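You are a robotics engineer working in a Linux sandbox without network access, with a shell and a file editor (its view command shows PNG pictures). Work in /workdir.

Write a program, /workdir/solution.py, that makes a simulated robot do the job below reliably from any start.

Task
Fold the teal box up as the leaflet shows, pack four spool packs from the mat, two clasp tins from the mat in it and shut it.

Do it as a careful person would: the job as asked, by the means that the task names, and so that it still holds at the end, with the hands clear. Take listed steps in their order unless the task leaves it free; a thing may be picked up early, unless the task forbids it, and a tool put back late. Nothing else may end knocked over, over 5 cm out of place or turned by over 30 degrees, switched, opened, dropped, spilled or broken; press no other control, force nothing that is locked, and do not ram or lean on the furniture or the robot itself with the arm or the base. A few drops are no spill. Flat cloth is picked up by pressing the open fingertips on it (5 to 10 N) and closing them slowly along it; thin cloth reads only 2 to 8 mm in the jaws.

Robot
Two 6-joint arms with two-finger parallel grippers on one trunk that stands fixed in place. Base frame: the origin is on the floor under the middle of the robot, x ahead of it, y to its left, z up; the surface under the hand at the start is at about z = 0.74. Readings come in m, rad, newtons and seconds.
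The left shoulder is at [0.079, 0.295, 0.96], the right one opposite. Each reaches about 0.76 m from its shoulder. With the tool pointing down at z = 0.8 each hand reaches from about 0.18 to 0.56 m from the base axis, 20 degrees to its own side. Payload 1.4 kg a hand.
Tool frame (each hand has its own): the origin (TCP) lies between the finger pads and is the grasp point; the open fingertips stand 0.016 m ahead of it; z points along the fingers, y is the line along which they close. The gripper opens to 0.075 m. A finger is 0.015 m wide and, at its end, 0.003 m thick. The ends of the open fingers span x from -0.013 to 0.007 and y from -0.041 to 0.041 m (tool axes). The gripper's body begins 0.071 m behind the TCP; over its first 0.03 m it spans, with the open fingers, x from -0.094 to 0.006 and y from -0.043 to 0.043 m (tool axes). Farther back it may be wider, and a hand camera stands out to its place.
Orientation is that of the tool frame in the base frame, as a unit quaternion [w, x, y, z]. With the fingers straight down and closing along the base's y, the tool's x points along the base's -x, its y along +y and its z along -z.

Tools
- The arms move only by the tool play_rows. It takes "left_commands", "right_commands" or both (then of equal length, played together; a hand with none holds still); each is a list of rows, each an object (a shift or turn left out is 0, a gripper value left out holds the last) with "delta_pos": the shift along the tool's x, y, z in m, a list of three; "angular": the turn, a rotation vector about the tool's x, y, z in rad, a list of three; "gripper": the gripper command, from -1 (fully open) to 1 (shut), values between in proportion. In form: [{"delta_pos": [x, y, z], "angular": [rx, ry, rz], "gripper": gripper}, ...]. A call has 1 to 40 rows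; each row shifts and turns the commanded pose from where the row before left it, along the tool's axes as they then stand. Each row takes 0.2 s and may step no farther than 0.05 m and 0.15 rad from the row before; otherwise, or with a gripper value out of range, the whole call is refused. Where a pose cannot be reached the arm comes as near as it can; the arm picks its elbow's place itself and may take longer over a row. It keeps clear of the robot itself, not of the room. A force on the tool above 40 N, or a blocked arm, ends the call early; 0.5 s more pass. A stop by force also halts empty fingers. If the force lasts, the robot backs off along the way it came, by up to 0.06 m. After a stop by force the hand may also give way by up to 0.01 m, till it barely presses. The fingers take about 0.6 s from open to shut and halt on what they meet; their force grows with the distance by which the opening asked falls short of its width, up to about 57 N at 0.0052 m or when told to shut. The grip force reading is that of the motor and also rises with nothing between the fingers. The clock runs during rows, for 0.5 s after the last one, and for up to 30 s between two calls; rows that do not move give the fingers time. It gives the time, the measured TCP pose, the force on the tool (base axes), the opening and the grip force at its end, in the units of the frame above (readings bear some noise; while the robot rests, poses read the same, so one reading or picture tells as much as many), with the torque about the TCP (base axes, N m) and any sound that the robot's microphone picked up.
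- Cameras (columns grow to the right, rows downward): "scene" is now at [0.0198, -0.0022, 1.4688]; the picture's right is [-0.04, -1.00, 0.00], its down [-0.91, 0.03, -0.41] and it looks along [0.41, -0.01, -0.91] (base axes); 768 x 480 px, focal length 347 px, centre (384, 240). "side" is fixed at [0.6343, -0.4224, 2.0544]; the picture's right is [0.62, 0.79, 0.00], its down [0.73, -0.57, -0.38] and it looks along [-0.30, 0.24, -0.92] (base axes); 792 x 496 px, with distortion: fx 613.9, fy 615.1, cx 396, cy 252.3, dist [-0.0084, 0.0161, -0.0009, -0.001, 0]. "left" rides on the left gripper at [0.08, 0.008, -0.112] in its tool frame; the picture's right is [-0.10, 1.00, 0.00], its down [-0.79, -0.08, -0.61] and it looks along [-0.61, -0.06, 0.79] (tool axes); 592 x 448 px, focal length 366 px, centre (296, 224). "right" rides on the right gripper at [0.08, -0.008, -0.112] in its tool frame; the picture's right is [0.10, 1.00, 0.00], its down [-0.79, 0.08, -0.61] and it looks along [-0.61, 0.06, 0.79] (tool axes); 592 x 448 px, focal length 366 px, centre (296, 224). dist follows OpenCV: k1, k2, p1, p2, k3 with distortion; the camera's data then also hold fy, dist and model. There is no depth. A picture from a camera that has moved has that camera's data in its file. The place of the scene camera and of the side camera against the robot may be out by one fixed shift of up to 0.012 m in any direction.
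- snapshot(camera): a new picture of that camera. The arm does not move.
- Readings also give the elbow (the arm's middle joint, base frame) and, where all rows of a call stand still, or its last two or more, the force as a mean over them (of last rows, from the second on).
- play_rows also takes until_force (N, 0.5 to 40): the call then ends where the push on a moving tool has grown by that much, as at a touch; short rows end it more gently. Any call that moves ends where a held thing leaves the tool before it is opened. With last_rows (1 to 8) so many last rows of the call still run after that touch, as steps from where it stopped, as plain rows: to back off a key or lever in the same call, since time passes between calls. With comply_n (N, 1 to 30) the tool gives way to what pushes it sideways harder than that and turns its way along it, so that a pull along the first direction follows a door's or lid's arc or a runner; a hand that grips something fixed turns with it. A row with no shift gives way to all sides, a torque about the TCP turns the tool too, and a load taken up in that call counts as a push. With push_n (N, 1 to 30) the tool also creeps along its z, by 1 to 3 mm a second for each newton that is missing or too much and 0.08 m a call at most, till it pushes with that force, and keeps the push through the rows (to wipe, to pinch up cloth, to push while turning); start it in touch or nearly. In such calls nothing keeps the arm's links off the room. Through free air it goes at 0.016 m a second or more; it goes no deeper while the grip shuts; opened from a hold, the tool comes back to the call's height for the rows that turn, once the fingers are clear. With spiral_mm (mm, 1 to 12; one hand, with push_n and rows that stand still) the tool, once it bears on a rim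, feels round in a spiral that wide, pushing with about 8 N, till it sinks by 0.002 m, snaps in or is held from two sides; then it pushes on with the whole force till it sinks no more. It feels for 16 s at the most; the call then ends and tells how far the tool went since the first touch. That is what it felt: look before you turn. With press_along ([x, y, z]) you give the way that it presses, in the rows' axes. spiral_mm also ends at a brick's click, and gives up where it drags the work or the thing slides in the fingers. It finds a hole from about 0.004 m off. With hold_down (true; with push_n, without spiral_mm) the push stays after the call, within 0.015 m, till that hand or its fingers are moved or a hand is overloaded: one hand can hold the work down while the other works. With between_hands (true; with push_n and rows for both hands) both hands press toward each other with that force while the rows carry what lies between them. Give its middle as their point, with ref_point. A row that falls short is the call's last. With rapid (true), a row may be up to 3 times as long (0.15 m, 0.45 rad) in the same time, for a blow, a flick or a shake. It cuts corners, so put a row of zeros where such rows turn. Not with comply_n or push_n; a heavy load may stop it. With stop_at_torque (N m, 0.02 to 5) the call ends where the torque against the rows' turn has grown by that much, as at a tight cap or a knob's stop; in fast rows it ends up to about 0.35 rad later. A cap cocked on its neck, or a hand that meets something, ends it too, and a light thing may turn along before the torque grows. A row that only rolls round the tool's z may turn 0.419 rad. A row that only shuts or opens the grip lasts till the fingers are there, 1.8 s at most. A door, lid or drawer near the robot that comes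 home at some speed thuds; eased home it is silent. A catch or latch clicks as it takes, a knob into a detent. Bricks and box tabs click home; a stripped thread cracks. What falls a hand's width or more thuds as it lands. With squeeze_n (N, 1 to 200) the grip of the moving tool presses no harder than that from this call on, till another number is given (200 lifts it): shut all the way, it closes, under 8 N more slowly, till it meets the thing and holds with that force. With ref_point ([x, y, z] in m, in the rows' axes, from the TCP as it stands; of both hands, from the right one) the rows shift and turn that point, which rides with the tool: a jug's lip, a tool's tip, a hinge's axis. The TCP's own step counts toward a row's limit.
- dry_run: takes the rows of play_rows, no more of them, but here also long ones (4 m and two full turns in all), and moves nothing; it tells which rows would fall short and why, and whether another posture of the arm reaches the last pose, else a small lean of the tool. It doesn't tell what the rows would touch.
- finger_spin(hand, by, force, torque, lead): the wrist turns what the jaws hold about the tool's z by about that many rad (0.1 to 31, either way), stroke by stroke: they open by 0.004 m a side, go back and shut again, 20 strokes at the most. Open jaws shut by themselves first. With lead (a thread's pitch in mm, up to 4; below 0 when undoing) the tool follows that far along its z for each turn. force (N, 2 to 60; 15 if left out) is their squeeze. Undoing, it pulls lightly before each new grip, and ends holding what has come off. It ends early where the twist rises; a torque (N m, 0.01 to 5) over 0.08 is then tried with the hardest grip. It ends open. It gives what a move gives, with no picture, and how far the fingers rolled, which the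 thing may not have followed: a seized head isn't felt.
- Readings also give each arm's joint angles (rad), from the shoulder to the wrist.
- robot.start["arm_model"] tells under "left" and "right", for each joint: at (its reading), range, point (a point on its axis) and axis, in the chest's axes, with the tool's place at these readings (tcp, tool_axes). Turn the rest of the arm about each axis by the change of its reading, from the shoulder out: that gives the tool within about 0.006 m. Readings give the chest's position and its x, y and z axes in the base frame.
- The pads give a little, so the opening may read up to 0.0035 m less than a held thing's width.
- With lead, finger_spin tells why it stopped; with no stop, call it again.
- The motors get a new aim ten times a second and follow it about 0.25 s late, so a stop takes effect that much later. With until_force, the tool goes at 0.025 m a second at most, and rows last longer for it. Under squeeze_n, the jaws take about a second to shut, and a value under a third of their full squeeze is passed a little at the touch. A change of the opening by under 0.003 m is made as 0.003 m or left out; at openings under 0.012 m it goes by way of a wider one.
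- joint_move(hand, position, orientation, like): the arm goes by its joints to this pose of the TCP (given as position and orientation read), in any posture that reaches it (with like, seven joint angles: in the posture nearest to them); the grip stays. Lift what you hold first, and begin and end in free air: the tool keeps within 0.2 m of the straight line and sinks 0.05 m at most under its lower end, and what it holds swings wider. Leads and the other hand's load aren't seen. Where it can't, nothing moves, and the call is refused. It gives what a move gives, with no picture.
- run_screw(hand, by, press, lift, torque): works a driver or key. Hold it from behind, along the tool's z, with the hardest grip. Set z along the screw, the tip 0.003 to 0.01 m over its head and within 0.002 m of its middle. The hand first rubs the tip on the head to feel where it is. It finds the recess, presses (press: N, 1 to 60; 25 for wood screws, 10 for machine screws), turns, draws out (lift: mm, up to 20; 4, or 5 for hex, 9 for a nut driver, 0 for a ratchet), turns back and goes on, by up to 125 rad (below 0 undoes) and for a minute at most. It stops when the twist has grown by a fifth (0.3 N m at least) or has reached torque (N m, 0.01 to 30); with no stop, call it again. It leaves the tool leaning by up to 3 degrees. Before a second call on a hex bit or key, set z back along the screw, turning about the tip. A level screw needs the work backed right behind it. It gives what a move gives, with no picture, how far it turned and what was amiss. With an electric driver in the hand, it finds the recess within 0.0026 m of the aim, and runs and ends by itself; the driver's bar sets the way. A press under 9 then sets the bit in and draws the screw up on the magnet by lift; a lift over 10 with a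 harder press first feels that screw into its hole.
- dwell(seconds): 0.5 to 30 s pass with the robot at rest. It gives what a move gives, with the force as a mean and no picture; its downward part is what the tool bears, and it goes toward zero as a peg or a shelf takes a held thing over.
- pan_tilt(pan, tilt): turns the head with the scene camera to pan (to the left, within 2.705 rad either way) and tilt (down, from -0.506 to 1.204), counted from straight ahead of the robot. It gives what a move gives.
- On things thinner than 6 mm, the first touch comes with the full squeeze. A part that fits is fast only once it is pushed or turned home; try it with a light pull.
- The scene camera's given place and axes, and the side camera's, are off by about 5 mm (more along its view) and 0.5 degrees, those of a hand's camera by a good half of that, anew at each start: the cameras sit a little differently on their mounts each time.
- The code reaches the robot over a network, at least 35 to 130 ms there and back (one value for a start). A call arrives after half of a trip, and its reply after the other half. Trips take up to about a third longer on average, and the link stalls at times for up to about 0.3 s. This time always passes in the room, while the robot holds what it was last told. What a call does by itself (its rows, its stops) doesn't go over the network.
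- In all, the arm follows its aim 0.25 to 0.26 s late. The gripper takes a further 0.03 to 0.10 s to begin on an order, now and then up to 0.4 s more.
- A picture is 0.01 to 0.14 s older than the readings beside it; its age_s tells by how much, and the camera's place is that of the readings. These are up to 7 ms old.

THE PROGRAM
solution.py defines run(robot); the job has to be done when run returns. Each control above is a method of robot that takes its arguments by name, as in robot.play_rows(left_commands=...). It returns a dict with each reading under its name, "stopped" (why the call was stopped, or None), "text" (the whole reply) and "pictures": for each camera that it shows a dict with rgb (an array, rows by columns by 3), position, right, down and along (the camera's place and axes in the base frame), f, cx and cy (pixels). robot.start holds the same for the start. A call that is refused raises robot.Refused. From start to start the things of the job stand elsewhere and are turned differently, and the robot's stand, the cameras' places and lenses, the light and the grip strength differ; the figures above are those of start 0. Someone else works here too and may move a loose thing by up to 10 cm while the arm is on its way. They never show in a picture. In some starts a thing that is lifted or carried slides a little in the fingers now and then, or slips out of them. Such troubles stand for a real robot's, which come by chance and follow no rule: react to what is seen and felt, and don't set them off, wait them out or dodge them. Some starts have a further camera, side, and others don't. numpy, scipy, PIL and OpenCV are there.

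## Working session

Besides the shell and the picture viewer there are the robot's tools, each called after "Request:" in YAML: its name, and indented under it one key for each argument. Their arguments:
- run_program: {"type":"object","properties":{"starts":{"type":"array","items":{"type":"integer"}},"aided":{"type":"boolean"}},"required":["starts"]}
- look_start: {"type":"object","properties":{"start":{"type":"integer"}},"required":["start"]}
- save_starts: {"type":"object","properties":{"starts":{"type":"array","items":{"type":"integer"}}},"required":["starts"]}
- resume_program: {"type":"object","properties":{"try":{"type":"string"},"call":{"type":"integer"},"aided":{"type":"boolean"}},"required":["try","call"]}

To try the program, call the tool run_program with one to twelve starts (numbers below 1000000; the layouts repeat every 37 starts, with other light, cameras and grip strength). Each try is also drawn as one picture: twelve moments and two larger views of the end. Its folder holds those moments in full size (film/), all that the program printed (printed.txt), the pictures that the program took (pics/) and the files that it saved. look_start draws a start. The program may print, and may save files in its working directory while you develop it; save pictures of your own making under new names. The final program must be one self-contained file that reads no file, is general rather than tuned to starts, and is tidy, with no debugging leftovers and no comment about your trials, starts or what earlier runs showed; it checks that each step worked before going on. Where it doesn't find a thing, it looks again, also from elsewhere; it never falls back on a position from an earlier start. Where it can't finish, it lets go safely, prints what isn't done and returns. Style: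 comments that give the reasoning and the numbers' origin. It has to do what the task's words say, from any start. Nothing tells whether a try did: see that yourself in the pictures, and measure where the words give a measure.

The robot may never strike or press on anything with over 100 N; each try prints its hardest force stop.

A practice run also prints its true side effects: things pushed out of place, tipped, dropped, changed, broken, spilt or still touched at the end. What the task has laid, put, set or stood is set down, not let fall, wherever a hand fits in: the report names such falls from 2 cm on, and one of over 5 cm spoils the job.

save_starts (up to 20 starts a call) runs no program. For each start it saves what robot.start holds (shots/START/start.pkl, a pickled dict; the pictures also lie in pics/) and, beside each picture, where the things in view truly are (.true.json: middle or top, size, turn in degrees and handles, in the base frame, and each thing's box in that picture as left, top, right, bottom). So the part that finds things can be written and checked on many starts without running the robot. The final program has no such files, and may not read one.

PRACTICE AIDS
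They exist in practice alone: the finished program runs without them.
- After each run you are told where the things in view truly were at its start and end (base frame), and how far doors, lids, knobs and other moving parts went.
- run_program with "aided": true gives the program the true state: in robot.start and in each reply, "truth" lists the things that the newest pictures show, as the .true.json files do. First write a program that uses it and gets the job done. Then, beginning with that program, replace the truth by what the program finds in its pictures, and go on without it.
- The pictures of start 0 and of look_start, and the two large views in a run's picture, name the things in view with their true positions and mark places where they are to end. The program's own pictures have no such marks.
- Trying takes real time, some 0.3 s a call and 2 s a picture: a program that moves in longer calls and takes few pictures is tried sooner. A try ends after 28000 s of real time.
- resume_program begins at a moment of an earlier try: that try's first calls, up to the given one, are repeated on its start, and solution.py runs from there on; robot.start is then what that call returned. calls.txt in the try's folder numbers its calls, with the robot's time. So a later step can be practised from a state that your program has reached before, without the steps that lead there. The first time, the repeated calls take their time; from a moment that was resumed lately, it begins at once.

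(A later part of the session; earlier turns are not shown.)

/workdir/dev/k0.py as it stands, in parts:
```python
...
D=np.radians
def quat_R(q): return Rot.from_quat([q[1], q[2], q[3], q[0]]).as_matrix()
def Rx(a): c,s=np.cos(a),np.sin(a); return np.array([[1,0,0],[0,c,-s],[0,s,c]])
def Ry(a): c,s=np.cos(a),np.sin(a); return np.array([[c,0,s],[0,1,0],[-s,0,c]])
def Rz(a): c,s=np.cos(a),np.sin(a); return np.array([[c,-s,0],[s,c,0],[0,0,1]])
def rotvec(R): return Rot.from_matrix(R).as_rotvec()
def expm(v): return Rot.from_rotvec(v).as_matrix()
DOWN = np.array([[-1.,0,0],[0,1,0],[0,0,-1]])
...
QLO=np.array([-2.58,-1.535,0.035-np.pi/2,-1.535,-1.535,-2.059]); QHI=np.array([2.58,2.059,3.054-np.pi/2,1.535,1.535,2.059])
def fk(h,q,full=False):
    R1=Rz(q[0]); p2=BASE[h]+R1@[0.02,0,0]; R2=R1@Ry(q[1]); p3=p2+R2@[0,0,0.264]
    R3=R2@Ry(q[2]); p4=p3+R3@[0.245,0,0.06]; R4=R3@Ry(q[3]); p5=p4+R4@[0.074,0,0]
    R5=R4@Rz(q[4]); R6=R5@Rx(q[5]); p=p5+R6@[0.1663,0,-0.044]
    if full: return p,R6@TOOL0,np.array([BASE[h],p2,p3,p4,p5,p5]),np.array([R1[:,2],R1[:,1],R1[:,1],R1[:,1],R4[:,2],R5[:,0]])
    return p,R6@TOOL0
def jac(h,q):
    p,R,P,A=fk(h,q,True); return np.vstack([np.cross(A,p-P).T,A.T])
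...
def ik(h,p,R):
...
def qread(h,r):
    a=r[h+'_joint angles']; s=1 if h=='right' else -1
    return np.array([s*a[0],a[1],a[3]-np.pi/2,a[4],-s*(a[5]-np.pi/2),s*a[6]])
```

```bash
cd /workdir
cat > dev/l1.py <<'E'

FRIC=np.array([0.0085,0.022,0.020,0.021,0.020,0.014])
MR={'left':expm([-0.4966,-0.5472,1.6017]),'right':expm([-0.5334,-0.4836,1.4156])}
MT={'left':np.array([0.08,0.0078,-0.1115]),'right':np.array([0.08,-0.0078,-0.1115])}
SAG=np.array([0,0.0012,0.001,0.006,0.011,0]); LASH=np.array([0.0035,0.0005,0.0003,0.001,0.0028,0.0015])
TIP=0.016; ZT=0.74
def gtorque(h,q):
    p,R,P,A=fk(h,q,True)
    com=np.array([(P[1]+P[2])/2,(P[2]+P[3])/2,(P[3]+P[4])/2,P[4],P[4]+R[:,2]*0.07]); m=np.array([1.2,0.9,0.45,0.4,0.7])*9.8
    out=np.zeros(6)
    for j in range(6):
        k=max(0,j-1); d=(m[k:,None]*(com[k:]-P[j])).sum(0); out[j]=A[j,1]*d[0]-A[j,0]*d[1]
    return out
class Arm:
    def __init__(s,h,r):
        s.h=h; s.dq=np.zeros(6); s.shift=np.zeros(3); s.mr=np.zeros(3); s.mt=np.zeros(3); s.dir=np.zeros(6); s.bias=np.zeros(6)
        s.read(r); s.cmd=(np.array(r[h+'_position']),quat_R(r[h+'_orientation'])); s.qdes=s.q.copy(); s.gap=s.gap_now
        s.goal=s.pose()
    def read(s,r):
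        h=s.h; s.q=qread(h,r); s.gap_now=r[h+'_finger_gap']; s.F=np.array(r[h+'_wrist_force']); s.gf=r[h+'_gripper_force']
        for _ in range(1):
            p,R=fk(h,s.q); J=jac(h,s.q); e=np.r_[np.array(r[h+'_position'])-p,rotvec(quat_R(r[h+'_orientation'])@R.T)]
            W=1/np.array([1e-4]*3+[1e-3]*3)**2; s.q=s.q+np.linalg.solve(J.T@(J*W[:,None])+np.eye(6)/5e-4**2,J.T@(W*e))
    def true_of(s,q,d):
        p,R=fk(s.h,q+s.dq+SAG*gtorque(s.h,q)-LASH*d); return p+s.shift+R[:,2]*TIP,R
    def pose(s): return s.true_of(s.q,s.dir)
    def solve(s,p,R):
        q=ik(s.h,p-s.shift-R[:,2]*TIP,R)
        if q is None: return None
        q=q-s.dq; return q-SAG*gtorque(s.h,q)
    def row(s,q,gap,ff=1.0):
        s.dir=np.clip(s.dir+(q-s.qdes)/0.003,-1,1); s.qdes=q
        p,R=fk(s.h,np.clip(q+(FRIC*ff+LASH)*s.dir+s.bias,QLO,QHI)); p0,R0=s.cmd
        d=R0.T@(p-p0); a=rotvec(R0.T@R); k=min(1,0.0495/(np.linalg.norm(d)+1e-9),0.148/(np.linalg.norm(a)+1e-9))
        d,a=d*k,a*k; s.cmd=(p0+R0@d,R0@expm(a)); s.gap=gap
        return {'delta_pos':d.tolist(),'angular':a.tolist(),'gripper':float(np.clip(1-2*gap/0.075,-1,1))}
class Bot:
    def __init__(s,robot):
        s.r=robot; s.last=robot.start; s.arm={h:Arm(h,robot.start) for h in('left','right')}; s.L=s.arm['left']; s.R=s.arm['right']; s.n=0
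    def play(s,Q,**kw):
        n=max(len(v) for v in Q.values())
        for i0 in range(0,n,40):
            a={h+'_commands':[s.arm[h].row(*v[min(i,len(v)-1)]) for i in range(i0,min(n,i0+40))] for h,v in Q.items()}
            s.last=r=s.r.play_rows(**a,**kw); s.n+=1
            for A in s.arm.values(): A.read(r)
            odd=[(k,v) for k,v in r.items() if k not in KNOWN and 'allow a turn' not in k and not k.startswith(('left_','right_'))]
            if r['stopped'] or odd: print('   !',r['stopped'],odd)
            if r['stopped'] or any('reach' in k for k,v in odd):
                for h in Q:
                    A=s.arm[h]; A.cmd=fk(h,A.q); A.qdes=A.q.copy(); A.goal=A.pose(); A.dir[:]=0
                return False
        return True
    def line(s,h,pts,v=0.015,w=0.09,gv=0.006):
        A=s.arm[h]; p0,R0=A.goal; g0=A.gap; out=[]
        for t in pts:
            p,R=np.array(t[0],float),t[1]; g=t[2] if len(t)>2 else g0; a=rotvec(R0.T@R)
            n=max(1,int(np.ceil(max(np.linalg.norm(p-p0)/v,np.linalg.norm(a)/w,abs(g-g0)/gv)-1e-6)))
            for i in range(1,n+1):
                q=A.solve(p0+(p-p0)*i/n,R0@expm(a*i/n))
                if q is None or (q<QLO).any() or (q>QHI).any(): raise RuntimeError(f'unreachable {h} {p} {q}')
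                out.append((q,g0+(g-g0)*i/n))
            p0,R0,g0=p,R,g
        A.goal=(p0,R0); return out
    def go(s,left=None,right=None,v=0.015,w=0.09,gv=0.006,**kw):
        Q={h:s.line(h,t if isinstance(t,list) else [t],v,w,gv) for h,t in(('left',left),('right',right)) if t is not None}
        return s.play({h:x+[x[-1]] for h,x in Q.items()},**kw)
    def jgo(s,left=None,right=None):
        Q={}
        for h,t in(('left',left),('right',right)):
            if t is None: continue
            A=s.arm[h]; q=t if isinstance(t,np.ndarray) else A.solve(np.array(t[0],float),t[1]); g=t[2] if not isinstance(t,np.ndarray) and len(t)>2 else A.gap
            if q is None or (q<QLO).any() or (q>QHI).any(): raise RuntimeError(f'unreachable {h} {t} {q}')
            tw=jac(h,(q+A.qdes)/2)@(q-A.qdes); n=int(max(np.linalg.norm(tw[:3])/0.025,np.linalg.norm(tw[3:])/0.09))+3
            Q[h]=[(A.qdes+(q-A.qdes)*min(1,i/(n-1)),g) for i in range(1,n+1)]; A.goal=A.true_of(q,0*q); A.bias[:]=0
        return s.play(Q)
    def trim(s,*hs,n=2):
        for _ in range(n):
            Q={}
            for h in hs:
                A=s.arm[h]; e=A.qdes+LASH*A.dir-A.q; use=np.abs(e)>np.array([.001,.0012,.0012,.003,.003,.005])
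                if not use.any(): continue
                A.bias+=np.where(use,e,0); A.dir=np.where(use,np.sign(e),A.dir); Q[h]=[(A.qdes,A.gap)]*2
            if Q: s.play(Q)
    def snap(s,c): s.n+=1; return s.r.snapshot(camera=c)['pictures'][c]
    def truth(s):
        T={t['name'][9:]:t for t in s.last.get('truth',[]) if t['name'].startswith('teal box')}
        b=T.get('',{}); return f"box {b.get('centre')} {b.get('yaw')} t{b.get('tilt')} "+' '.join(f"{''.join(w[0] for w in k.split())}={t['now']:.0f}" for k,t in sorted(T.items()) if 'now' in t and abs(t['now'])>0.5)
    def say(s,tag,h):
        A=s.arm[h]; p,R=A.pose(); print(s.n,tag,'err',((p-A.goal[0])*1000).round(1),np.degrees(rotvec(R@A.goal[1].T)).round(1),'z %.1f gap %.1f gf %.1f'%((p[2]-ZT)*1000,A.gap_now*1000,A.gf),'F',A.F,s.truth())
KNOWN={'stopped','text','clock','chest position','chest axes','head pan, tilt','truth','pictures'}
PARK={'left':np.array([0.6,0.1,0,1.4,0,0]),'right':np.array([-0.7,0.1,0,1.4,0,0])}
def cal9(b):
    b.R.dq=D([0.15,-1.3,0.3,-5.93,0.42,-2.74]); b.R.shift=np.array([-22.4,0,0.7])/1000; b.R.mr=D([-0.46,0.24,0.18]); b.R.mt=np.array([-0.4,-3.2,0.3])/1000
    b.L.dq=D([0.51,-0.17,-0.2,-0.15,-2.22,-6.05]); b.L.shift=np.array([0.3,7.4,2.1])/1000; b.L.mr=D([-0.04,0.07,-0.01]); b.L.mt=np.array([-3.4,1,2.1])/1000
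    for A in b.arm.values(): A.goal=A.pose()
def tool(z,x):
    z=np.array(z,float); z/=np.linalg.norm(z); x=np.array(x,float); x-=z*(x@z); x/=np.linalg.norm(x); return np.array([x,np.cross(z,x),z]).T
E
cat > dev/e4.py <<'E'
def run(robot):
    np.set_printoptions(precision=4,suppress=True,linewidth=200)
    b=Bot(robot); cal9(b)
    b.jgo(left=PARK['left'],right=PARK['right']); robot.pan_tilt(pan=-0.2,tilt=1.0); b.snap('scene')
    # look at the right gripper from the left camera
    b.jgo(left=([0.40,0.02,0.90],tool([0.1,-1,-0.9],[0,1,-1]),0.075))
    for yaw,g in ((0,0.075),(90,0.075),(0,0.0),(90,0.0),(-60,0.04)):
        b.jgo(right=([0.42,-0.08,0.80],Rz(D(yaw))@DOWN,g)); b.say('pose','right'); b.trim('right'); b.say('trim','right'); b.snap('left')
    b.jgo(left=PARK['left'])
    # touch the blank with the shut fingers at several tilts
    for ax,ay in ((0,0),(0,-30),(0,-55),(0,25),(30,0),(-30,0),(50,0)):
        R=Rz(D(20))@Ry(D(ay))@Rx(D(ax))@DOWN; p=np.array([0.40,-0.16,0.76])
        b.jgo(right=(p,R,0.0)); b.trim('right'); b.say(f'above {ax} {ay}','right')
        for dz in (0.012,0.02,0.025,0.03,0.04):
            b.go(right=(p-[0,0,dz],R),v=0.004); b.say('  down %.0f'%(20-dz*1000),'right')
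        b.go(right=(p+[0,0,0.02],R))
E
cat dev/k0.py dev/l1.py dev/e4.py > solution.py
```

```text
(no output)
```

Request:
run_program:
  starts: [9]
  aided: true

```text
start 9: the program crashed; ended at 79 s after 46 calls; force stops 2, the hardest at 48 N; side effects: none; picture: runs/007_start9/film.png
truly, at the start (base frame, m): teal box middle [0.397, -0.143, 0.741], turned -173.0 degrees; spool pack middle [0.456, 0.171, 0.759], turned -85.0 degrees; teal box inside top [0.397, -0.145, 0.743], turned -173.0 degrees; spool pack middle [0.368, 0.173, 0.759], turned -96.0 degrees; spool pack middle [0.371, 0.267, 0.759], turned -87.0 degrees; spool pack middle [0.459, 0.265, 0.759], turned -93.0 degrees; clasp tin middle [0.544, 0.169, 0.756], turned -91.0 degrees; clasp tin middle [0.547, 0.263, 0.756], turned -91.0 degrees; teal box right front ear middle [0.262, -0.046, 0.741], turned to -0.0 degrees (shut 90.0, open 0.0); teal box wall top middle [0.38, -0.001, 0.741], turned to -0.0 degrees (shut 90.0, open 0.0); teal box front wall middle [0.384, -0.03, 0.741], turned to -0.0 degrees (shut 90.0, open 0.0); teal box inner wall middle [0.377, 0.028, 0.741], turned to -0.0 degrees (shut 90.0, open 0.0); teal box right side middle [0.275, -0.157, 0.741], turned to 0.0 degrees (shut 90.0, open 0.0); mat middle [0.457, 0.218, 0.742], turned -91.0 degrees; teal box right back ear middle [0.288, -0.269, 0.741], turned to 0.0 degrees (shut 90.0, open 0.0); teal box left front ear middle [0.506, -0.017, 0.741], turned to -0.0 degrees (shut 90.0, open 0.0)
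truly, at the end (base frame, m): teal box middle [0.417, -0.134, 0.741], turned -174.0 degrees; spool pack middle [0.456, 0.171, 0.759], turned -85.0 degrees; teal box inside top [0.417, -0.136, 0.743], turned -174.0 degrees; spool pack middle [0.368, 0.173, 0.759], turned -96.0 degrees; spool pack middle [0.371, 0.267, 0.759], turned -87.0 degrees; spool pack middle [0.459, 0.265, 0.759], turned -93.0 degrees; clasp tin middle [0.544, 0.169, 0.756], turned -91.0 degrees; clasp tin middle [0.547, 0.263, 0.756], turned -91.0 degrees; teal box right side middle [0.294, -0.148, 0.742], turned to 0.1 degrees (shut 90.0, open 0.0); teal box back wall middle [0.429, -0.247, 0.742], turned to 0.0 degrees (shut 90.0, open 0.0); teal box right back ear middle [0.307, -0.259, 0.742], turned to 0.1 degrees (shut 90.0, open 0.0); teal box front wall middle [0.405, -0.022, 0.742], turned to 0.1 degrees (shut 90.0, open 0.0); teal box left side middle [0.539, -0.121, 0.742], turned to 0.1 degrees (shut 90.0, open 0.0); teal box right front ear middle [0.282, -0.036, 0.742], turned to 0.0 degrees (shut 90.0, open 0.0); teal box wall top middle [0.401, 0.008, 0.742], turned to 0.0 degrees (shut 90.0, open 0.0); teal box left back ear middle [0.551, -0.233, 0.742], turned to 0.1 degrees (shut 90.0, open 0.0)
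truly, parts that move: teal box right front ear turns from 90 (shut) to 0 (open) degrees: -0 at the start, -0 to 0.1 on the way, 0 at the end; teal box wall top turns from 90 (shut) to 0 (open) degrees: -0 at the start, -0 to -0 on the way, 0 at the end; teal box front wall turns from 90 (shut) to 0 (open) degrees: -0 at the start, -0 to 0.1 on the way, 0.1 at the end; teal box inner wall turns from 90 (shut) to 0 (open) degrees: -0 at the start, -0 to -0 on the way, -0 at the end; teal box right side turns from 90 (shut) to 0 (open) degrees: 0 at the start, 0 to 0.1 on the way, 0.1 at the end; teal box right back ear turns from 90 (shut) to 0 (open) degrees: 0 at the start, 0 to 0.1 on the way, 0.1 at the end; teal box left front ear turns from 90 (shut) to 0 (open) degrees: -0 at the start, -0 to -0 on the way, -0 at the end; teal box right lid wing turns from 90 (shut) to 0 (open) degrees: 0 at the start, 0 to 0 on the way, 0 at the end
-2.2] box [0.416, -0.135, 0.741] -174.0 t0 
   ! None [('stops so far', '1, the hardest at 40 N')]
   ! None [('stops so far', '1, the hardest at 40 N')]
   ! None [('stops so far', '1, the hardest at 40 N')]
   ! None [('stops so far', '1, the hardest at 40 N')]
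39 above 0 -55 err [-5.5 -1.9 -2.2] [-0.1  0.6  0.4] z 17.7 gap 0.0 gf 0.2 F [ 2.5  3.5 -7. ] box [0.416, -0.134, 0.741] -174.0 t0 
   ! None [('stops so far', '1, the hardest at 40 N')]
40   down 8 err [0.2 0.4 1.1] [0.3 0.1 0.3] z 9.1 gap 0.0 gf 0.0 F [-4.3 -0.1  5.1] box [0.417, -0.134, 0.741] -174.0 t0 
   ! None [('stops so far', '1, the hardest at 40 N')]
41   down 0 err [3.1 1.6 5.5] [ 0.6 -0.8  0.3] z 5.5 gap 0.0 gf 0.1 F [-2.5 -0.1  9.5] box [0.417, -0.134, 0.741] -174.0 t0 
   ! None [('stops so far', '1, the hardest at 40 N')]
42   down -5 err [ 3.1  1.7 10.6] [ 0.6 -0.8  0.4] z 5.6 gap 0.0 gf 0.2 F [-5.9 -1.5 24.6] box [0.417, -0.134, 0.741] -174.0 t0 
   ! None [('stops so far', '1, the hardest at 40 N')]
43   down -10 err [ 3.1  1.5 15.6] [ 0.6 -0.8  0.3] z 5.6 gap 0.0 gf 0.0 F [-7.6 -0.7 38.2] box [0.417, -0.134, 0.741] -174.0 t0 
   ! stopped in row 2 (right hand): the force on the tool passed its limit at 48 N (the readings are from after the stop); the commanded pose is now the measured one [('stops so far', '2, the hardest at 48 N'), ('stopped in row 2 (right hand)', 'the force on the tool passed its limit at 48 N (the readings are from after the stop); the commanded pose is now the measured one')]
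44   down -20 err [ 0.5 -0.8  0.1] [ 0. -0. -0.] z 5.5 gap 0.0 gf 0.0 F [-0.7  0.4  2.2] box [0.417, -0.134, 0.741] -174.0 t0 
   ! None [('stops so far', '2, the hardest at 48 N')]
Traceback (most recent call last):
  File "solution.py", line 146, in run
    b.jgo(right=(p,R,0.0)); b.trim('right'); b.say(f'above {ax} {ay}','right')
    ~~~~~^^^^^^^^^^^^^^^^^
  File "solution.py", line 108, in jgo
    if q is None or (q<QLO).any() or (q>QHI).any(): raise RuntimeError(f'unreachable {h} {t} {q}')
                                                    ^^^^^^^^^^^^^^^^^^^^^^^^^^^^^^^^^^^^^^^^^^^^^^
RuntimeError: unreachable right (array([ 0.4 , -0.16,  0.76]), array([[-0.8517, -0.342 , -0.3971],
       [-0.31  ,  0.9397, -0.1445],
       [ 0.4226,  0.    , -0.9063]]), 0.0) None
```

```bash
cd /workdir; grep -v "None \[('stops" runs/007_start9/printed.txt | cut -c1-170 | head -34; cat > dev/mon.py <<'E'
import sys,glob,cv2,numpy as np
# usage: mon.py run cam(s) [first last] [cols] -> view/a.png
run=glob.glob(f'/workdir/runs/{sys.argv[1]}*')[0]; cams=sys.argv[2].split(',')
a,b=(int(sys.argv[3]),int(sys.argv[4])) if len(sys.argv)>4 else (1,9999); cols=int(sys.argv[5]) if len(sys.argv)>5 else 3
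fs=[f for f in sorted(glob.glob(run+'/pics/*.png')) if f.split('_')[-1][:-4] in cams and a<=int(f.split('/')[-1].split('_')[0])<=b]
w=min(592,1776//cols); h=int(w*448/592); ims=[]
for f in fs:
    im=cv2.imread(f)
    if 'scene' in f: im=im[110:362,218:551]
    if 'side' in f: im=im[150:440,240:623]
    im=cv2.resize(im,(w,h),interpolation=cv2.INTER_CUBIC if im.shape[1]<w else cv2.INTER_AREA); cv2.putText(im,f.split('/')[-1][:-4],(3,16),0,0.55,(0,255,255),2); ims.append(im)
while len(ims)%cols: ims.append(ims[0]*0)
cv2.imwrite('/workdir/view/a.png',np.vstack([np.hstack(ims[i:i+cols]) for i in range(0,len(ims),cols)])); print(len(fs))
E
python3 dev/mon.py 007 left
```

```text
4 pose err [0.7 1.4 1.6] [-0.2 -0.6  0.5] z 61.6 gap 75.0 gf 0.0 F [-10.6  -5.2   0.1] box [0.397, -0.143, 0.741] -173.0 t0 
6 trim err [-3.3  1.3 -2.2] [-0.   0.1  0.2] z 57.8 gap 75.0 gf 0.0 F [ 8.5  4.  -0.7] box [0.397, -0.143, 0.741] -173.0 t0 
   ! None [('right hand out of reach, approached as far as the arm can', 'row 18 (row 18: the arm would meet the other arm; short by 0.002 m and 0.087 rad)')]
8 pose err [-0.2  1.   0.2] [-0.1 -0.1  0.3] z 52.2 gap 75.0 gf 0.0 F [ 9.8  6.2 -1.4] box [0.397, -0.143, 0.741] -173.0 t0 
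8 trim err [-0.2  1.   0.2] [-0.1 -0.1  0.3] z 52.2 gap 75.0 gf 0.0 F [ 9.8  6.2 -1.4] box [0.397, -0.143, 0.741] -173.0 t0 
   ! None [('right hand out of reach, approached as far as the arm can', 'row 1 (row 1: the arm would meet the other arm; short by 0.005 m and 0.087 rad)')]
10 pose err [ 0.2 -1.  -0.2] [ 0.1  0.1 -0.3] z 52.3 gap 0.0 gf 40.4 F [ 9.6  6.5 -1.2] box [0.397, -0.143, 0.741] -173.0 t0 
10 trim err [ 0.2 -1.  -0.2] [ 0.1  0.1 -0.3] z 52.3 gap 0.0 gf 40.4 F [ 9.6  6.5 -1.2] box [0.397, -0.143, 0.741] -173.0 t0 
   ! None [('right hand out of reach, approached as far as the arm can', 'row 1 (row 1: the arm would meet the other arm; short by 0.009 m and 0.07 rad)')]
12 pose err [-1.2  1.6  0.1] [0.1 0.1 0.3] z 52.3 gap 0.0 gf 40.1 F [ 5.5  3.4 -2.4] box [0.397, -0.143, 0.741] -173.0 t0 
12 trim err [-1.2  1.6  0.1] [0.1 0.1 0.3] z 52.3 gap 0.0 gf 40.1 F [ 5.5  3.4 -2.4] box [0.397, -0.143, 0.741] -173.0 t0 
14 pose err [1.2 1.1 6.3] [ 0.6 -1.1  0.9] z 66.3 gap 40.0 gf 0.1 F [ 9.4  5.5 -1.5] box [0.397, -0.143, 0.741] -173.0 t0 
16 trim err [-1.6  0.1 -2.6] [-0.1  0.5 -0.3] z 57.3 gap 40.0 gf 0.1 F [ 1.3 -0.1  3.4] box [0.397, -0.143, 0.741] -173.0 t0 
21 above 0 0 err [-2.4 -2.1  0.9] [-0.6  0.4  0.1] z 20.9 gap 0.0 gf 41.2 F [-0.4  1.4  3.3] box [0.397, -0.143, 0.741] -173.0 t0 
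22   down 8 err [-0.6 -2.6 -0.4] [-0.7 -0.1 -0.1] z 7.6 gap 0.0 gf 40.8 F [0.3 1.  4.3] box [0.397, -0.143, 0.741] -173.0 t0 
23   down 0 err [-0.9 -2.6  2.9] [-0.8  0.  -0.1] z 2.9 gap 0.0 gf 40.3 F [0.8 1.7 6.4] box [0.397, -0.143, 0.741] -173.0 t0 
24   down -5 err [-0.9 -2.6  7.9] [-0.8  0.  -0.1] z 2.9 gap 0.0 gf 41.5 F [-0.4  1.5  8.4] box [0.397, -0.143, 0.741] -173.0 t0 
25   down -10 err [-1.  -2.5 12.9] [-0.8  0.  -0.1] z 2.9 gap 0.0 gf 40.5 F [-1.1  1.  11.1] box [0.397, -0.143, 0.741] -173.0 t0 
26   down -20 err [-0.8 -2.4 22.9] [-0.8  0.  -0.2] z 2.9 gap 0.0 gf 40.7 F [-5.  -0.3 15.1] box [0.397, -0.143, 0.741] -173.0 t0 
30 above 0 -30 err [-1.2 -0.2 -0.5] [0.3 0.7 0.1] z 19.4 gap 0.0 gf 40.8 F [-6.6 -1.4  1.2] box [0.397, -0.143, 0.742] -173.0 t0 
31   down 8 err [-3.1 -0.5 -1.2] [0.6 0.6 0.2] z 6.8 gap 0.0 gf 40.9 F [-1.1  1.   4.3] box [0.397, -0.143, 0.742] -173.0 t0 
32   down 0 err [-1.6 -0.5  5.2] [0.6 0.3 0.1] z 5.2 gap 0.0 gf 40.7 F [-1.8 -1.  10. ] box [0.399, -0.142, 0.741] -173.0 t0 
33   down -5 err [0.9 0.8 9.8] [ 0.8 -0.3  0.2] z 4.8 gap 0.0 gf 41.1 F [-5.4 -1.1 14.8] box [0.401, -0.141, 0.741] -173.0 t0 
34   down -10 err [ 4.6  2.2 14.9] [ 1.1 -1.1  0.1] z 4.9 gap 0.0 gf 40.6 F [-6.9 -2.9 17.2] box [0.404, -0.14, 0.741] -173.0 t0 
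   ! stopped in row 4 (right hand): the force on the tool passed its limit at 40 N (the readings are from after the stop); the commanded pose is now the measured one [('s
35   down -20 err [ 0.3 -0.8 -0.2] [ 0.2  0.1 -0.2] z 5.1 gap 0.0 gf 0.0 F [-1.5  0.  -2.2] box [0.416, -0.135, 0.741] -174.0 t0 
39 above 0 -55 err [-5.5 -1.9 -2.2] [-0.1  0.6  0.4] z 17.7 gap 0.0 gf 0.2 F [ 2.5  3.5 -7. ] box [0.416, -0.134, 0.741] -174.0 t0 
40   down 8 err [0.2 0.4 1.1] [0.3 0.1 0.3] z 9.1 gap 0.0 gf 0.0 F [-4.3 -0.1  5.1] box [0.417, -0.134, 0.741] -174.0 t0 
41   down 0 err [3.1 1.6 5.5] [ 0.6 -0.8  0.3] z 5.5 gap 0.0 gf 0.1 F [-2.5 -0.1  9.5] box [0.417, -0.134, 0.741] -174.0 t0 
42   down -5 err [ 3.1  1.7 10.6] [ 0.6 -0.8  0.4] z 5.6 gap 0.0 gf 0.2 F [-5.9 -1.5 24.6] box [0.417, -0.134, 0.741] -174.0 t0 
43   down -10 err [ 3.1  1.5 15.6] [ 0.6 -0.8  0.3] z 5.6 gap 0.0 gf 0.0 F [-7.6 -0.7 38.2] box [0.417, -0.134, 0.741] -174.0 t0 
   ! stopped in row 2 (right hand): the force on the tool passed its limit at 48 N (the readings are from after the stop); the commanded pose is now the measured one [('s
44   down -20 err [ 0.5 -0.8  0.1] [ 0. -0. -0.] z 5.5 gap 0.0 gf 0.0 F [-0.7  0.4  2.2] box [0.417, -0.134, 0.741] -174.0 t0 
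Traceback (most recent call last):
5
```

View /workdir/view/a.png

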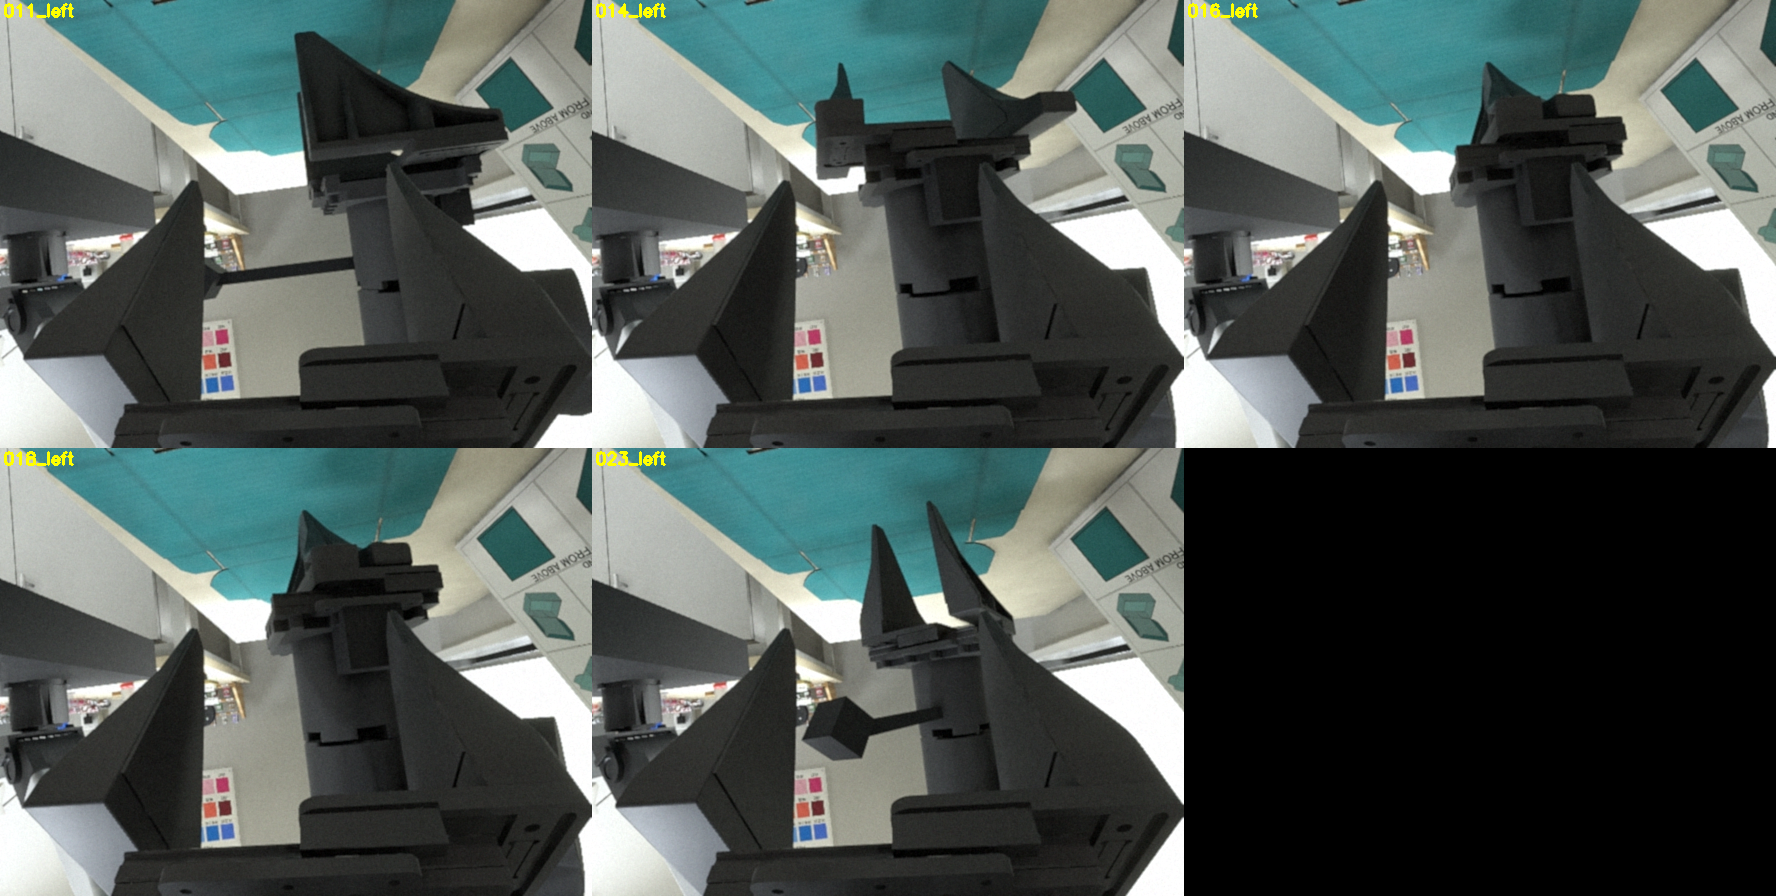

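```bash
cd /workdir; sed -i "s/KNOWN={'stopped'/KNOWN={'stops so far','stopped'/" dev/l1.py; cat >> dev/l1.py <<'E'
class Frame:
    def __init__(s,x,y,a): s.o=np.array([x,y,ZT]); s.R=Rz(a); s.u,s.v,s.z=s.R.T
    def p(s,u,v,z): return s.o+s.R@[u,v,z]
def true_frame(b):
    t=[t for t in b.last['truth'] if t['name']=='teal box'][0]; return Frame(t['centre'][0],t['centre'][1],D(t['yaw']-180))
E
cat > dev/e5.py <<'E'
def run(robot):
    np.set_printoptions(precision=4,suppress=True,linewidth=200)
    b=Bot(robot); cal9(b)
    b.jgo(left=PARK['left'],right=PARK['right']); robot.pan_tilt(pan=-0.2,tilt=1.0); b.snap('scene')
    B=true_frame(b)
    b.jgo(left=(B.p(-0.09,0.22,0.10),tool([0.1,-1,-0.9],[0,1,-1]),0.075))
    R0=tool(-B.z,-B.v)
    def pose(ui,z,t,g):
        R=expm(B.v*D(t))@R0; yin=R[:,1]*np.sign(R[:,1]@B.u)
        return (B.p(ui,0,z)-yin*g/2,R,g)
    b.jgo(right=pose(-0.084,0.03,-2,0.075)); b.trim('right'); b.say('above','right')
    b.go(right=pose(-0.084,0.003,-2,0.075),v=0.005); b.say('touch','right')
    b.go(right=pose(-0.084,-0.008,-2,0.075),v=0.005); b.say('press','right'); b.snap('right')
    for t,g in ((-2,0.068),(-2,0.064),(2,0.062),(6,0.060),(12,0.056),(20,0.05),(25,0.04),(20,0.025),(10,0.012)):
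        b.go(right=pose(-0.084,-0.008,t,g),w=0.03,gv=0.002); b.say(f'{t} {g}','right'); 
        if t in(2,12,25,10): b.snap('right'); b.snap('left')
    b.go(right=pose(-0.084,-0.008,0,0.075)); b.say('open','right'); b.snap('right')
    robot.dwell(seconds=3)
    b.go(right=pose(-0.084,0.08,0,0.075)); b.say('up','right'); b.snap('right'); b.snap('left')
E
cat dev/k0.py dev/l1.py dev/e5.py > solution.py
```

```text
(no output)
```

Request:
run_program:
  starts: [9]
  aided: true

```text
start 9: the program ran to its end; ended at 51 s after 33 calls; force stops 0; side effects: none; picture: runs/008_start9/film.png
truly, at the start (base frame, m): teal box middle [0.397, -0.143, 0.741], turned -173.0 degrees; spool pack middle [0.456, 0.171, 0.759], turned -85.0 degrees; teal box inside top [0.397, -0.145, 0.743], turned -173.0 degrees; spool pack middle [0.368, 0.173, 0.759], turned -96.0 degrees; spool pack middle [0.371, 0.267, 0.759], turned -87.0 degrees; spool pack middle [0.459, 0.265, 0.759], turned -93.0 degrees; clasp tin middle [0.544, 0.169, 0.756], turned -91.0 degrees; clasp tin middle [0.547, 0.263, 0.756], turned -91.0 degrees; teal box right front ear middle [0.262, -0.046, 0.741], turned to -0.0 degrees (shut 90.0, open 0.0); teal box wall top middle [0.38, -0.001, 0.741], turned to -0.0 degrees (shut 90.0, open 0.0); teal box front wall middle [0.384, -0.03, 0.741], turned to -0.0 degrees (shut 90.0, open 0.0); teal box inner wall middle [0.377, 0.028, 0.741], turned to -0.0 degrees (shut 90.0, open 0.0); teal box right side middle [0.275, -0.157, 0.741], turned to 0.0 degrees (shut 90.0, open 0.0); mat middle [0.457, 0.218, 0.742], turned -91.0 degrees; teal box right back ear middle [0.288, -0.269, 0.741], turned to 0.0 degrees (shut 90.0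, open 0.0); teal box left front ear middle [0.506, -0.017, 0.741], turned to -0.0 degrees (shut 90.0, open 0.0)
truly, at the end (base frame, m): teal box middle [0.405, -0.145, 0.741], turned -174.0 degrees; spool pack middle [0.456, 0.171, 0.759], turned -85.0 degrees; teal box inside top [0.405, -0.147, 0.743], turned -174.0 degrees; spool pack middle [0.368, 0.173, 0.759], turned -96.0 degrees; spool pack middle [0.371, 0.267, 0.759], turned -87.0 degrees; spool pack middle [0.459, 0.265, 0.759], turned -93.0 degrees; clasp tin middle [0.544, 0.169, 0.756], turned -91.0 degrees; clasp tin middle [0.547, 0.263, 0.756], turned -91.0 degrees; teal box right side middle [0.282, -0.158, 0.742], turned to 0.1 degrees (shut 90.0, open 0.0); teal box right back ear middle [0.295, -0.27, 0.742], turned to 0.1 degrees (shut 90.0, open 0.0); teal box right front ear middle [0.27, -0.046, 0.742], turned to 0.0 degrees (shut 90.0, open 0.0); teal box inner wall middle [0.386, 0.027, 0.742], turned to -0.0 degrees (shut 90.0, open 0.0); teal box wall top middle [0.389, -0.003, 0.742], turned to -0.0 degrees (shut 90.0, open 0.0); teal box front wall middle [0.392, -0.032, 0.742], turned to 0.0 degrees (shut 90.0, open 0.0); teal box back wall middle [0.417, -0.257, 0.742], turned to 0.0 degrees (shut 90.0, open 0.0); teal box right lid wing middle [0.317, -0.381, 0.742], turned to 0.0 degrees (shut 90.0, open 0.0)
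truly, parts that move: teal box right front ear turns from 90 (shut) to 0 (open) degrees: -0 at the start, -0 to -0 on the way, 0 at the end; teal box wall top turns from 90 (shut) to 0 (open) degrees: -0 at the start, -0 to -0 on the way, -0 at the end; teal box front wall turns from 90 (shut) to 0 (open) degrees: -0 at the start, -0 to -0 on the way, 0 at the end; teal box inner wall turns from 90 (shut) to 0 (open) degrees: -0 at the start, -0 to -0 on the way, -0 at the end; teal box right side turns from 90 (shut) to 0 (open) degrees: 0 at the start, 0 to 0.1 on the way, 0.1 at the end; teal box right back ear turns from 90 (shut) to 0 (open) degrees: 0 at the start, 0 to 0.1 on the way, 0.1 at the end; teal box left front ear turns from 90 (shut) to 0 (open) degrees: -0 at the start, -0 to -0 on the way, -0 at the end; teal box right lid wing turns from 90 (shut) to 0 (open) degrees: 0 at the start, 0 to 0 on the way, 0 at the end
6 above err [-2.2 -5.3 -1.4] [-0.4  0.1 -0.1] z 27.2 gap 75.0 gf 0.1 F [ 3.9  4.6 -3.2] box [0.397, -0.143, 0.741] -173.0 t0 
7 touch err [-2.  -5.9  0.1] [-0.8  0.1 -0.1] z 1.8 gap 75.0 gf 0.1 F [-0.3  1.8  4.6] box [0.397, -0.143, 0.741] -173.0 t0 
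8 press err [-2.  -6.  11.1] [-0.8  0.1 -0.1] z 1.8 gap 74.8 gf 0.0 F [-4.2 -0.3 19.4] box [0.397, -0.143, 0.741] -173.0 t0 
10 -2 0.068 err [-3.2 -5.5 11. ] [-1.6  0.5 -0.1] z 1.8 gap 69.3 gf 0.0 F [-9.8 -1.1 13.6] box [0.396, -0.143, 0.741] -173.0 t0 
11 -2 0.064 err [-2.4 -5.4 10.8] [-1.9  0.4 -0.1] z 1.7 gap 62.7 gf 0.0 F [-8.7 -0.5 13. ] box [0.396, -0.143, 0.741] -173.0 t0 
12 2 0.062 err [-3.7 -5.5 11.1] [-1.8  0.5 -0.5] z 4.2 gap 62.7 gf 0.0 F [-7.5 -1.8 11.4] box [0.396, -0.143, 0.741] -173.0 t0 
15 6 0.06 err [-3.3 -5.3 11.5] [-1.5  0.5 -0.8] z 6.6 gap 59.4 gf 0.1 F [-7.9 -0.8 10.4] box [0.396, -0.143, 0.741] -173.0 t0 
16 12 0.056 err [-3.9 -5.3 11.9] [-1.6  0.7 -1. ] z 9.8 gap 56.1 gf 0.0 F [-7.  -2.   9.4] box [0.395, -0.143, 0.741] -173.0 t0 
19 20 0.05 err [-4.9 -5.3 12.9] [-1.3  1.2 -0.6] z 13.5 gap 49.5 gf 0.0 F [-7.2 -2.7  7. ] box [0.395, -0.143, 0.741] -173.0 t0 
20 25 0.04 err [-6.7 -5.2 13.3] [-1.3  1.9 -0.9] z 13.8 gap 38.7 gf 0.0 F [-7.5 -1.9  7. ] box [0.394, -0.143, 0.741] -173.0 t0 
23 20 0.025 err [-9.1 -5.6 12.2] [-1.3  2.1 -0.8] z 8.5 gap 24.6 gf 0.0 F [5.1 3.9 3.9] box [0.393, -0.143, 0.741] -173.0 t0 
24 10 0.012 err [-11.   -6.5  11.2] [-1.2  2.  -0.6] z 4.3 gap 10.8 gf 0.1 F [3.9 3.1 5. ] box [0.391, -0.143, 0.741] -173.0 t0 
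27 open err [ 1.7 -6.7  9.6] [-1.6 -1.  -0.4] z 1.6 gap 74.4 gf 0.1 F [2.6 2.1 5.9] box [0.404, -0.145, 0.741] -174.0 t0 
29 up err [ 4.5 -5.   1.8] [-1.3 -1.5 -0.4] z 81.8 gap 74.8 gf 0.1 F [ 1.4 -1.  -4.4] box [0.405, -0.145, 0.741] -174.0 t0
```

```bash
cd /workdir; python3 dev/mon.py 008 left,right 1 21 3
```

```text
3
```

View /workdir/view/a.png

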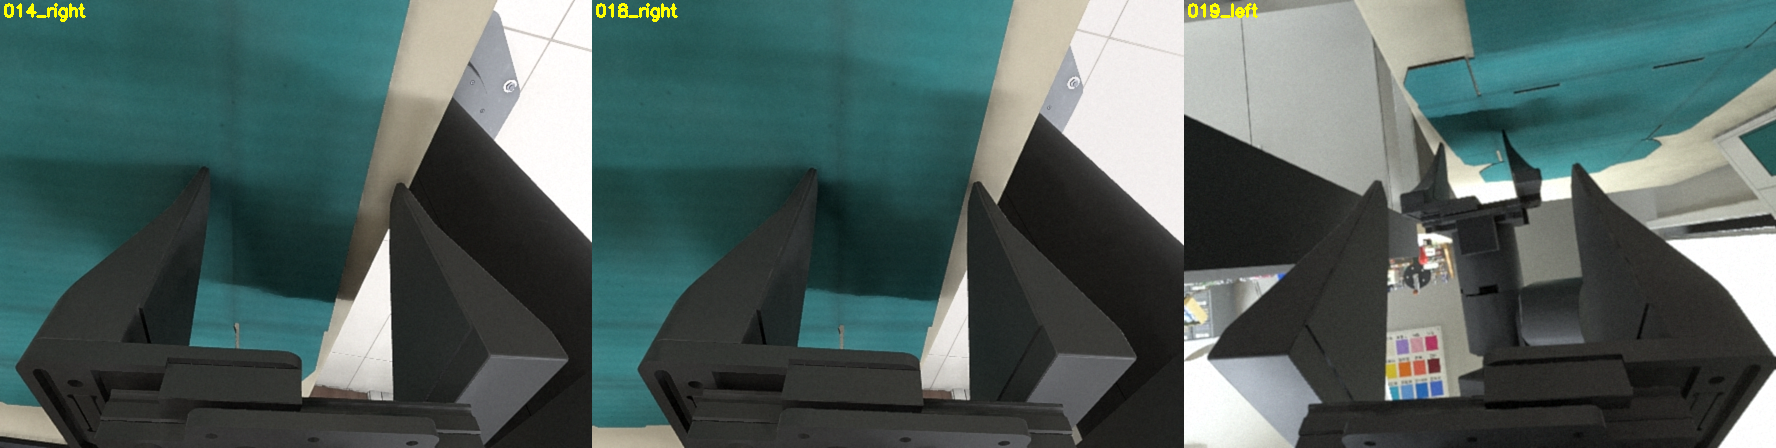

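```bash
cd /workdir; sed -i "s/for t,g in .*/for t,g in ((-2,0.062),(-2,0.056),(-2,0.052),(2,0.048),(6,0.044),(12,0.040),(20,0.036),(25,0.03),(20,0.02),(10,0.012)):/" dev/e5.py; cat dev/k0.py dev/l1.py dev/e5.py > solution.py
```

```text
(no output)
```

Request:
run_program:
  starts: [9]
  aided: true

```text
start 9: the program ran to its end; ended at 50 s after 34 calls; force stops 0; side effects: none; picture: runs/009_start9/film.png
truly, at the start (base frame, m): teal box middle [0.397, -0.143, 0.741], turned -173.0 degrees; spool pack middle [0.456, 0.171, 0.759], turned -85.0 degrees; teal box inside top [0.397, -0.145, 0.743], turned -173.0 degrees; spool pack middle [0.368, 0.173, 0.759], turned -96.0 degrees; spool pack middle [0.371, 0.267, 0.759], turned -87.0 degrees; spool pack middle [0.459, 0.265, 0.759], turned -93.0 degrees; clasp tin middle [0.544, 0.169, 0.756], turned -91.0 degrees; clasp tin middle [0.547, 0.263, 0.756], turned -91.0 degrees; teal box right front ear middle [0.262, -0.046, 0.741], turned to -0.0 degrees (shut 90.0, open 0.0); teal box wall top middle [0.38, -0.001, 0.741], turned to -0.0 degrees (shut 90.0, open 0.0); teal box front wall middle [0.384, -0.03, 0.741], turned to -0.0 degrees (shut 90.0, open 0.0); teal box inner wall middle [0.377, 0.028, 0.741], turned to -0.0 degrees (shut 90.0, open 0.0); teal box right side middle [0.275, -0.157, 0.741], turned to 0.0 degrees (shut 90.0, open 0.0); mat middle [0.457, 0.218, 0.742], turned -91.0 degrees; teal box right back ear middle [0.288, -0.269, 0.741], turned to 0.0 degrees (shut 90.0, open 0.0); teal box left front ear middle [0.506, -0.017, 0.741], turned to -0.0 degrees (shut 90.0, open 0.0)
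truly, at the end (base frame, m): teal box middle [0.415, -0.145, 0.741], turned -173.0 degrees; spool pack middle [0.456, 0.171, 0.759], turned -85.0 degrees; teal box inside top [0.415, -0.146, 0.743], turned -173.0 degrees; spool pack middle [0.368, 0.173, 0.759], turned -96.0 degrees; spool pack middle [0.371, 0.267, 0.759], turned -87.0 degrees; spool pack middle [0.459, 0.265, 0.759], turned -93.0 degrees; clasp tin middle [0.544, 0.169, 0.756], turned -91.0 degrees; clasp tin middle [0.547, 0.263, 0.756], turned -91.0 degrees; teal box right side middle [0.292, -0.159, 0.742], turned to 0.0 degrees (shut 90.0, open 0.0); teal box right back ear middle [0.305, -0.27, 0.742], turned to 0.1 degrees (shut 90.0, open 0.0); teal box right front ear middle [0.28, -0.047, 0.742], turned to 0.1 degrees (shut 90.0, open 0.0); teal box inner wall middle [0.395, 0.027, 0.742], turned to -0.0 degrees (shut 90.0, open 0.0); teal box wall top middle [0.398, -0.002, 0.742], turned to -0.0 degrees (shut 90.0, open 0.0); teal box front wall middle [0.402, -0.032, 0.742], turned to 0.1 degrees (shut 90.0, open 0.0); teal box back wall middle [0.428, -0.257, 0.742], turned to 0.0 degrees (shut 90.0, open 0.0); teal box right lid wing middle [0.328, -0.381, 0.742], turned to 0.0 degrees (shut 90.0, open 0.0)
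truly, parts that move: teal box right front ear turns from 90 (shut) to 0 (open) degrees: -0 at the start, -0 to 0.1 on the way, 0.1 at the end; teal box wall top turns from 90 (shut) to 0 (open) degrees: -0 at the start, -0 to -0 on the way, -0 at the end; teal box front wall turns from 90 (shut) to 0 (open) degrees: -0 at the start, -0 to 0.2 on the way, 0.1 at the end; teal box inner wall turns from 90 (shut) to 0 (open) degrees: -0 at the start, -0 to -0 on the way, -0 at the end; teal box right side turns from 90 (shut) to 0 (open) degrees: 0 at the start, 0 to 5.3 on the way, 0 at the end; teal box right back ear turns from 90 (shut) to 0 (open) degrees: 0 at the start, 0 to 0.1 on the way, 0.1 at the end; teal box left front ear turns from 90 (shut) to 0 (open) degrees: -0 at the start, -0 to -0 on the way, -0 at the end; teal box right lid wing turns from 90 (shut) to 0 (open) degrees: 0 at the start, 0 to 0 on the way, 0 at the end
6 above err [-2.2 -5.3 -1.4] [-0.4  0.1 -0.1] z 27.2 gap 75.0 gf 0.1 F [ 3.9  4.6 -3.2] box [0.397, -0.143, 0.741] -173.0 t0 
7 touch err [-2.  -5.9  0.1] [-0.8  0.1 -0.1] z 1.8 gap 75.0 gf 0.1 F [-0.3  1.8  4.6] box [0.397, -0.143, 0.741] -173.0 t0 
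8 press err [-2.  -6.  11.1] [-0.8  0.1 -0.1] z 1.8 gap 74.8 gf 0.0 F [-4.2 -0.3 19.4] box [0.397, -0.143, 0.741] -173.0 t0 
10 -2 0.062 err [-3.3 -5.5 10.8] [-2.   0.3 -0.1] z 1.7 gap 61.6 gf 0.0 F [-9.7 -1.9 12.3] box [0.396, -0.143, 0.741] -173.0 t0 
11 -2 0.056 err [-5.8 -6.3 10.9] [-2.4  0.6 -0.1] z 1.9 gap 57.2 gf 7.6 F [-8.7 -0.8 11.4] box [0.398, -0.143, 0.741] -173.0 t0 rs=1
12 -2 0.052 err [-6.2 -7.4 11.4] [-2.5  0.9 -0.3] z 2.5 gap 53.0 gf 3.6 F [-9.8 -2.3 12.6] box [0.401, -0.143, 0.741] -173.0 t0 rs=1
13 2 0.048 err [-9.  -8.6 11.5] [-2.2  1.4 -0.6] z 4.3 gap 49.5 gf 5.7 F [-8.  -2.2 12.5] box [0.402, -0.143, 0.741] -173.0 t0 rs=5
16 6 0.044 err [-10.7  -8.5  12.1] [-1.8  2.1 -0.8] z 6.4 gap 45.1 gf 0.1 F [-8.1 -1.8 10.1] box [0.403, -0.143, 0.741] -173.0 t0 
17 12 0.04 err [-11.1  -8.4  12.7] [-1.8  2.5 -0.7] z 8.9 gap 41.8 gf 0.1 F [-7.4 -1.9  8.8] box [0.403, -0.143, 0.741] -173.0 t0 
20 20 0.036 err [-11.   -8.3  13. ] [-2.   2.6 -0.7] z 11.1 gap 35.2 gf 0.0 F [-8.  -2.8  6.3] box [0.402, -0.142, 0.741] -173.0 t0 
21 25 0.03 err [-12.6  -8.   13.9] [-1.9  3.  -1. ] z 12.2 gap 31.9 gf 0.1 F [-8.8 -2.7  6.9] box [0.402, -0.142, 0.741] -173.0 t0 
24 20 0.02 err [-13.4  -8.3  12.2] [-2.1  3.  -0.9] z 7.6 gap 19.8 gf 0.1 F [6.  3.  3.8] box [0.402, -0.142, 0.741] -173.0 t0 
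25 10 0.012 err [-15.5  -8.8  11.4] [-2.   2.8 -0.8] z 4.5 gap 13.2 gf 0.0 F [5.  2.3 5.8] box [0.401, -0.142, 0.741] -173.0 t0 
28 open err [-1.8 -9.  10. ] [-2.2 -0.4 -0.5] z 2.0 gap 74.8 gf 0.0 F [1.7 2.9 6.3] box [0.414, -0.144, 0.741] -173.0 t0 
30 up err [ 4.  -5.   1.7] [-1.4 -1.5 -0.5] z 81.7 gap 75.0 gf 0.1 F [ 0.3 -1.  -3.6] box [0.415, -0.145, 0.741] -173.0 t0
```

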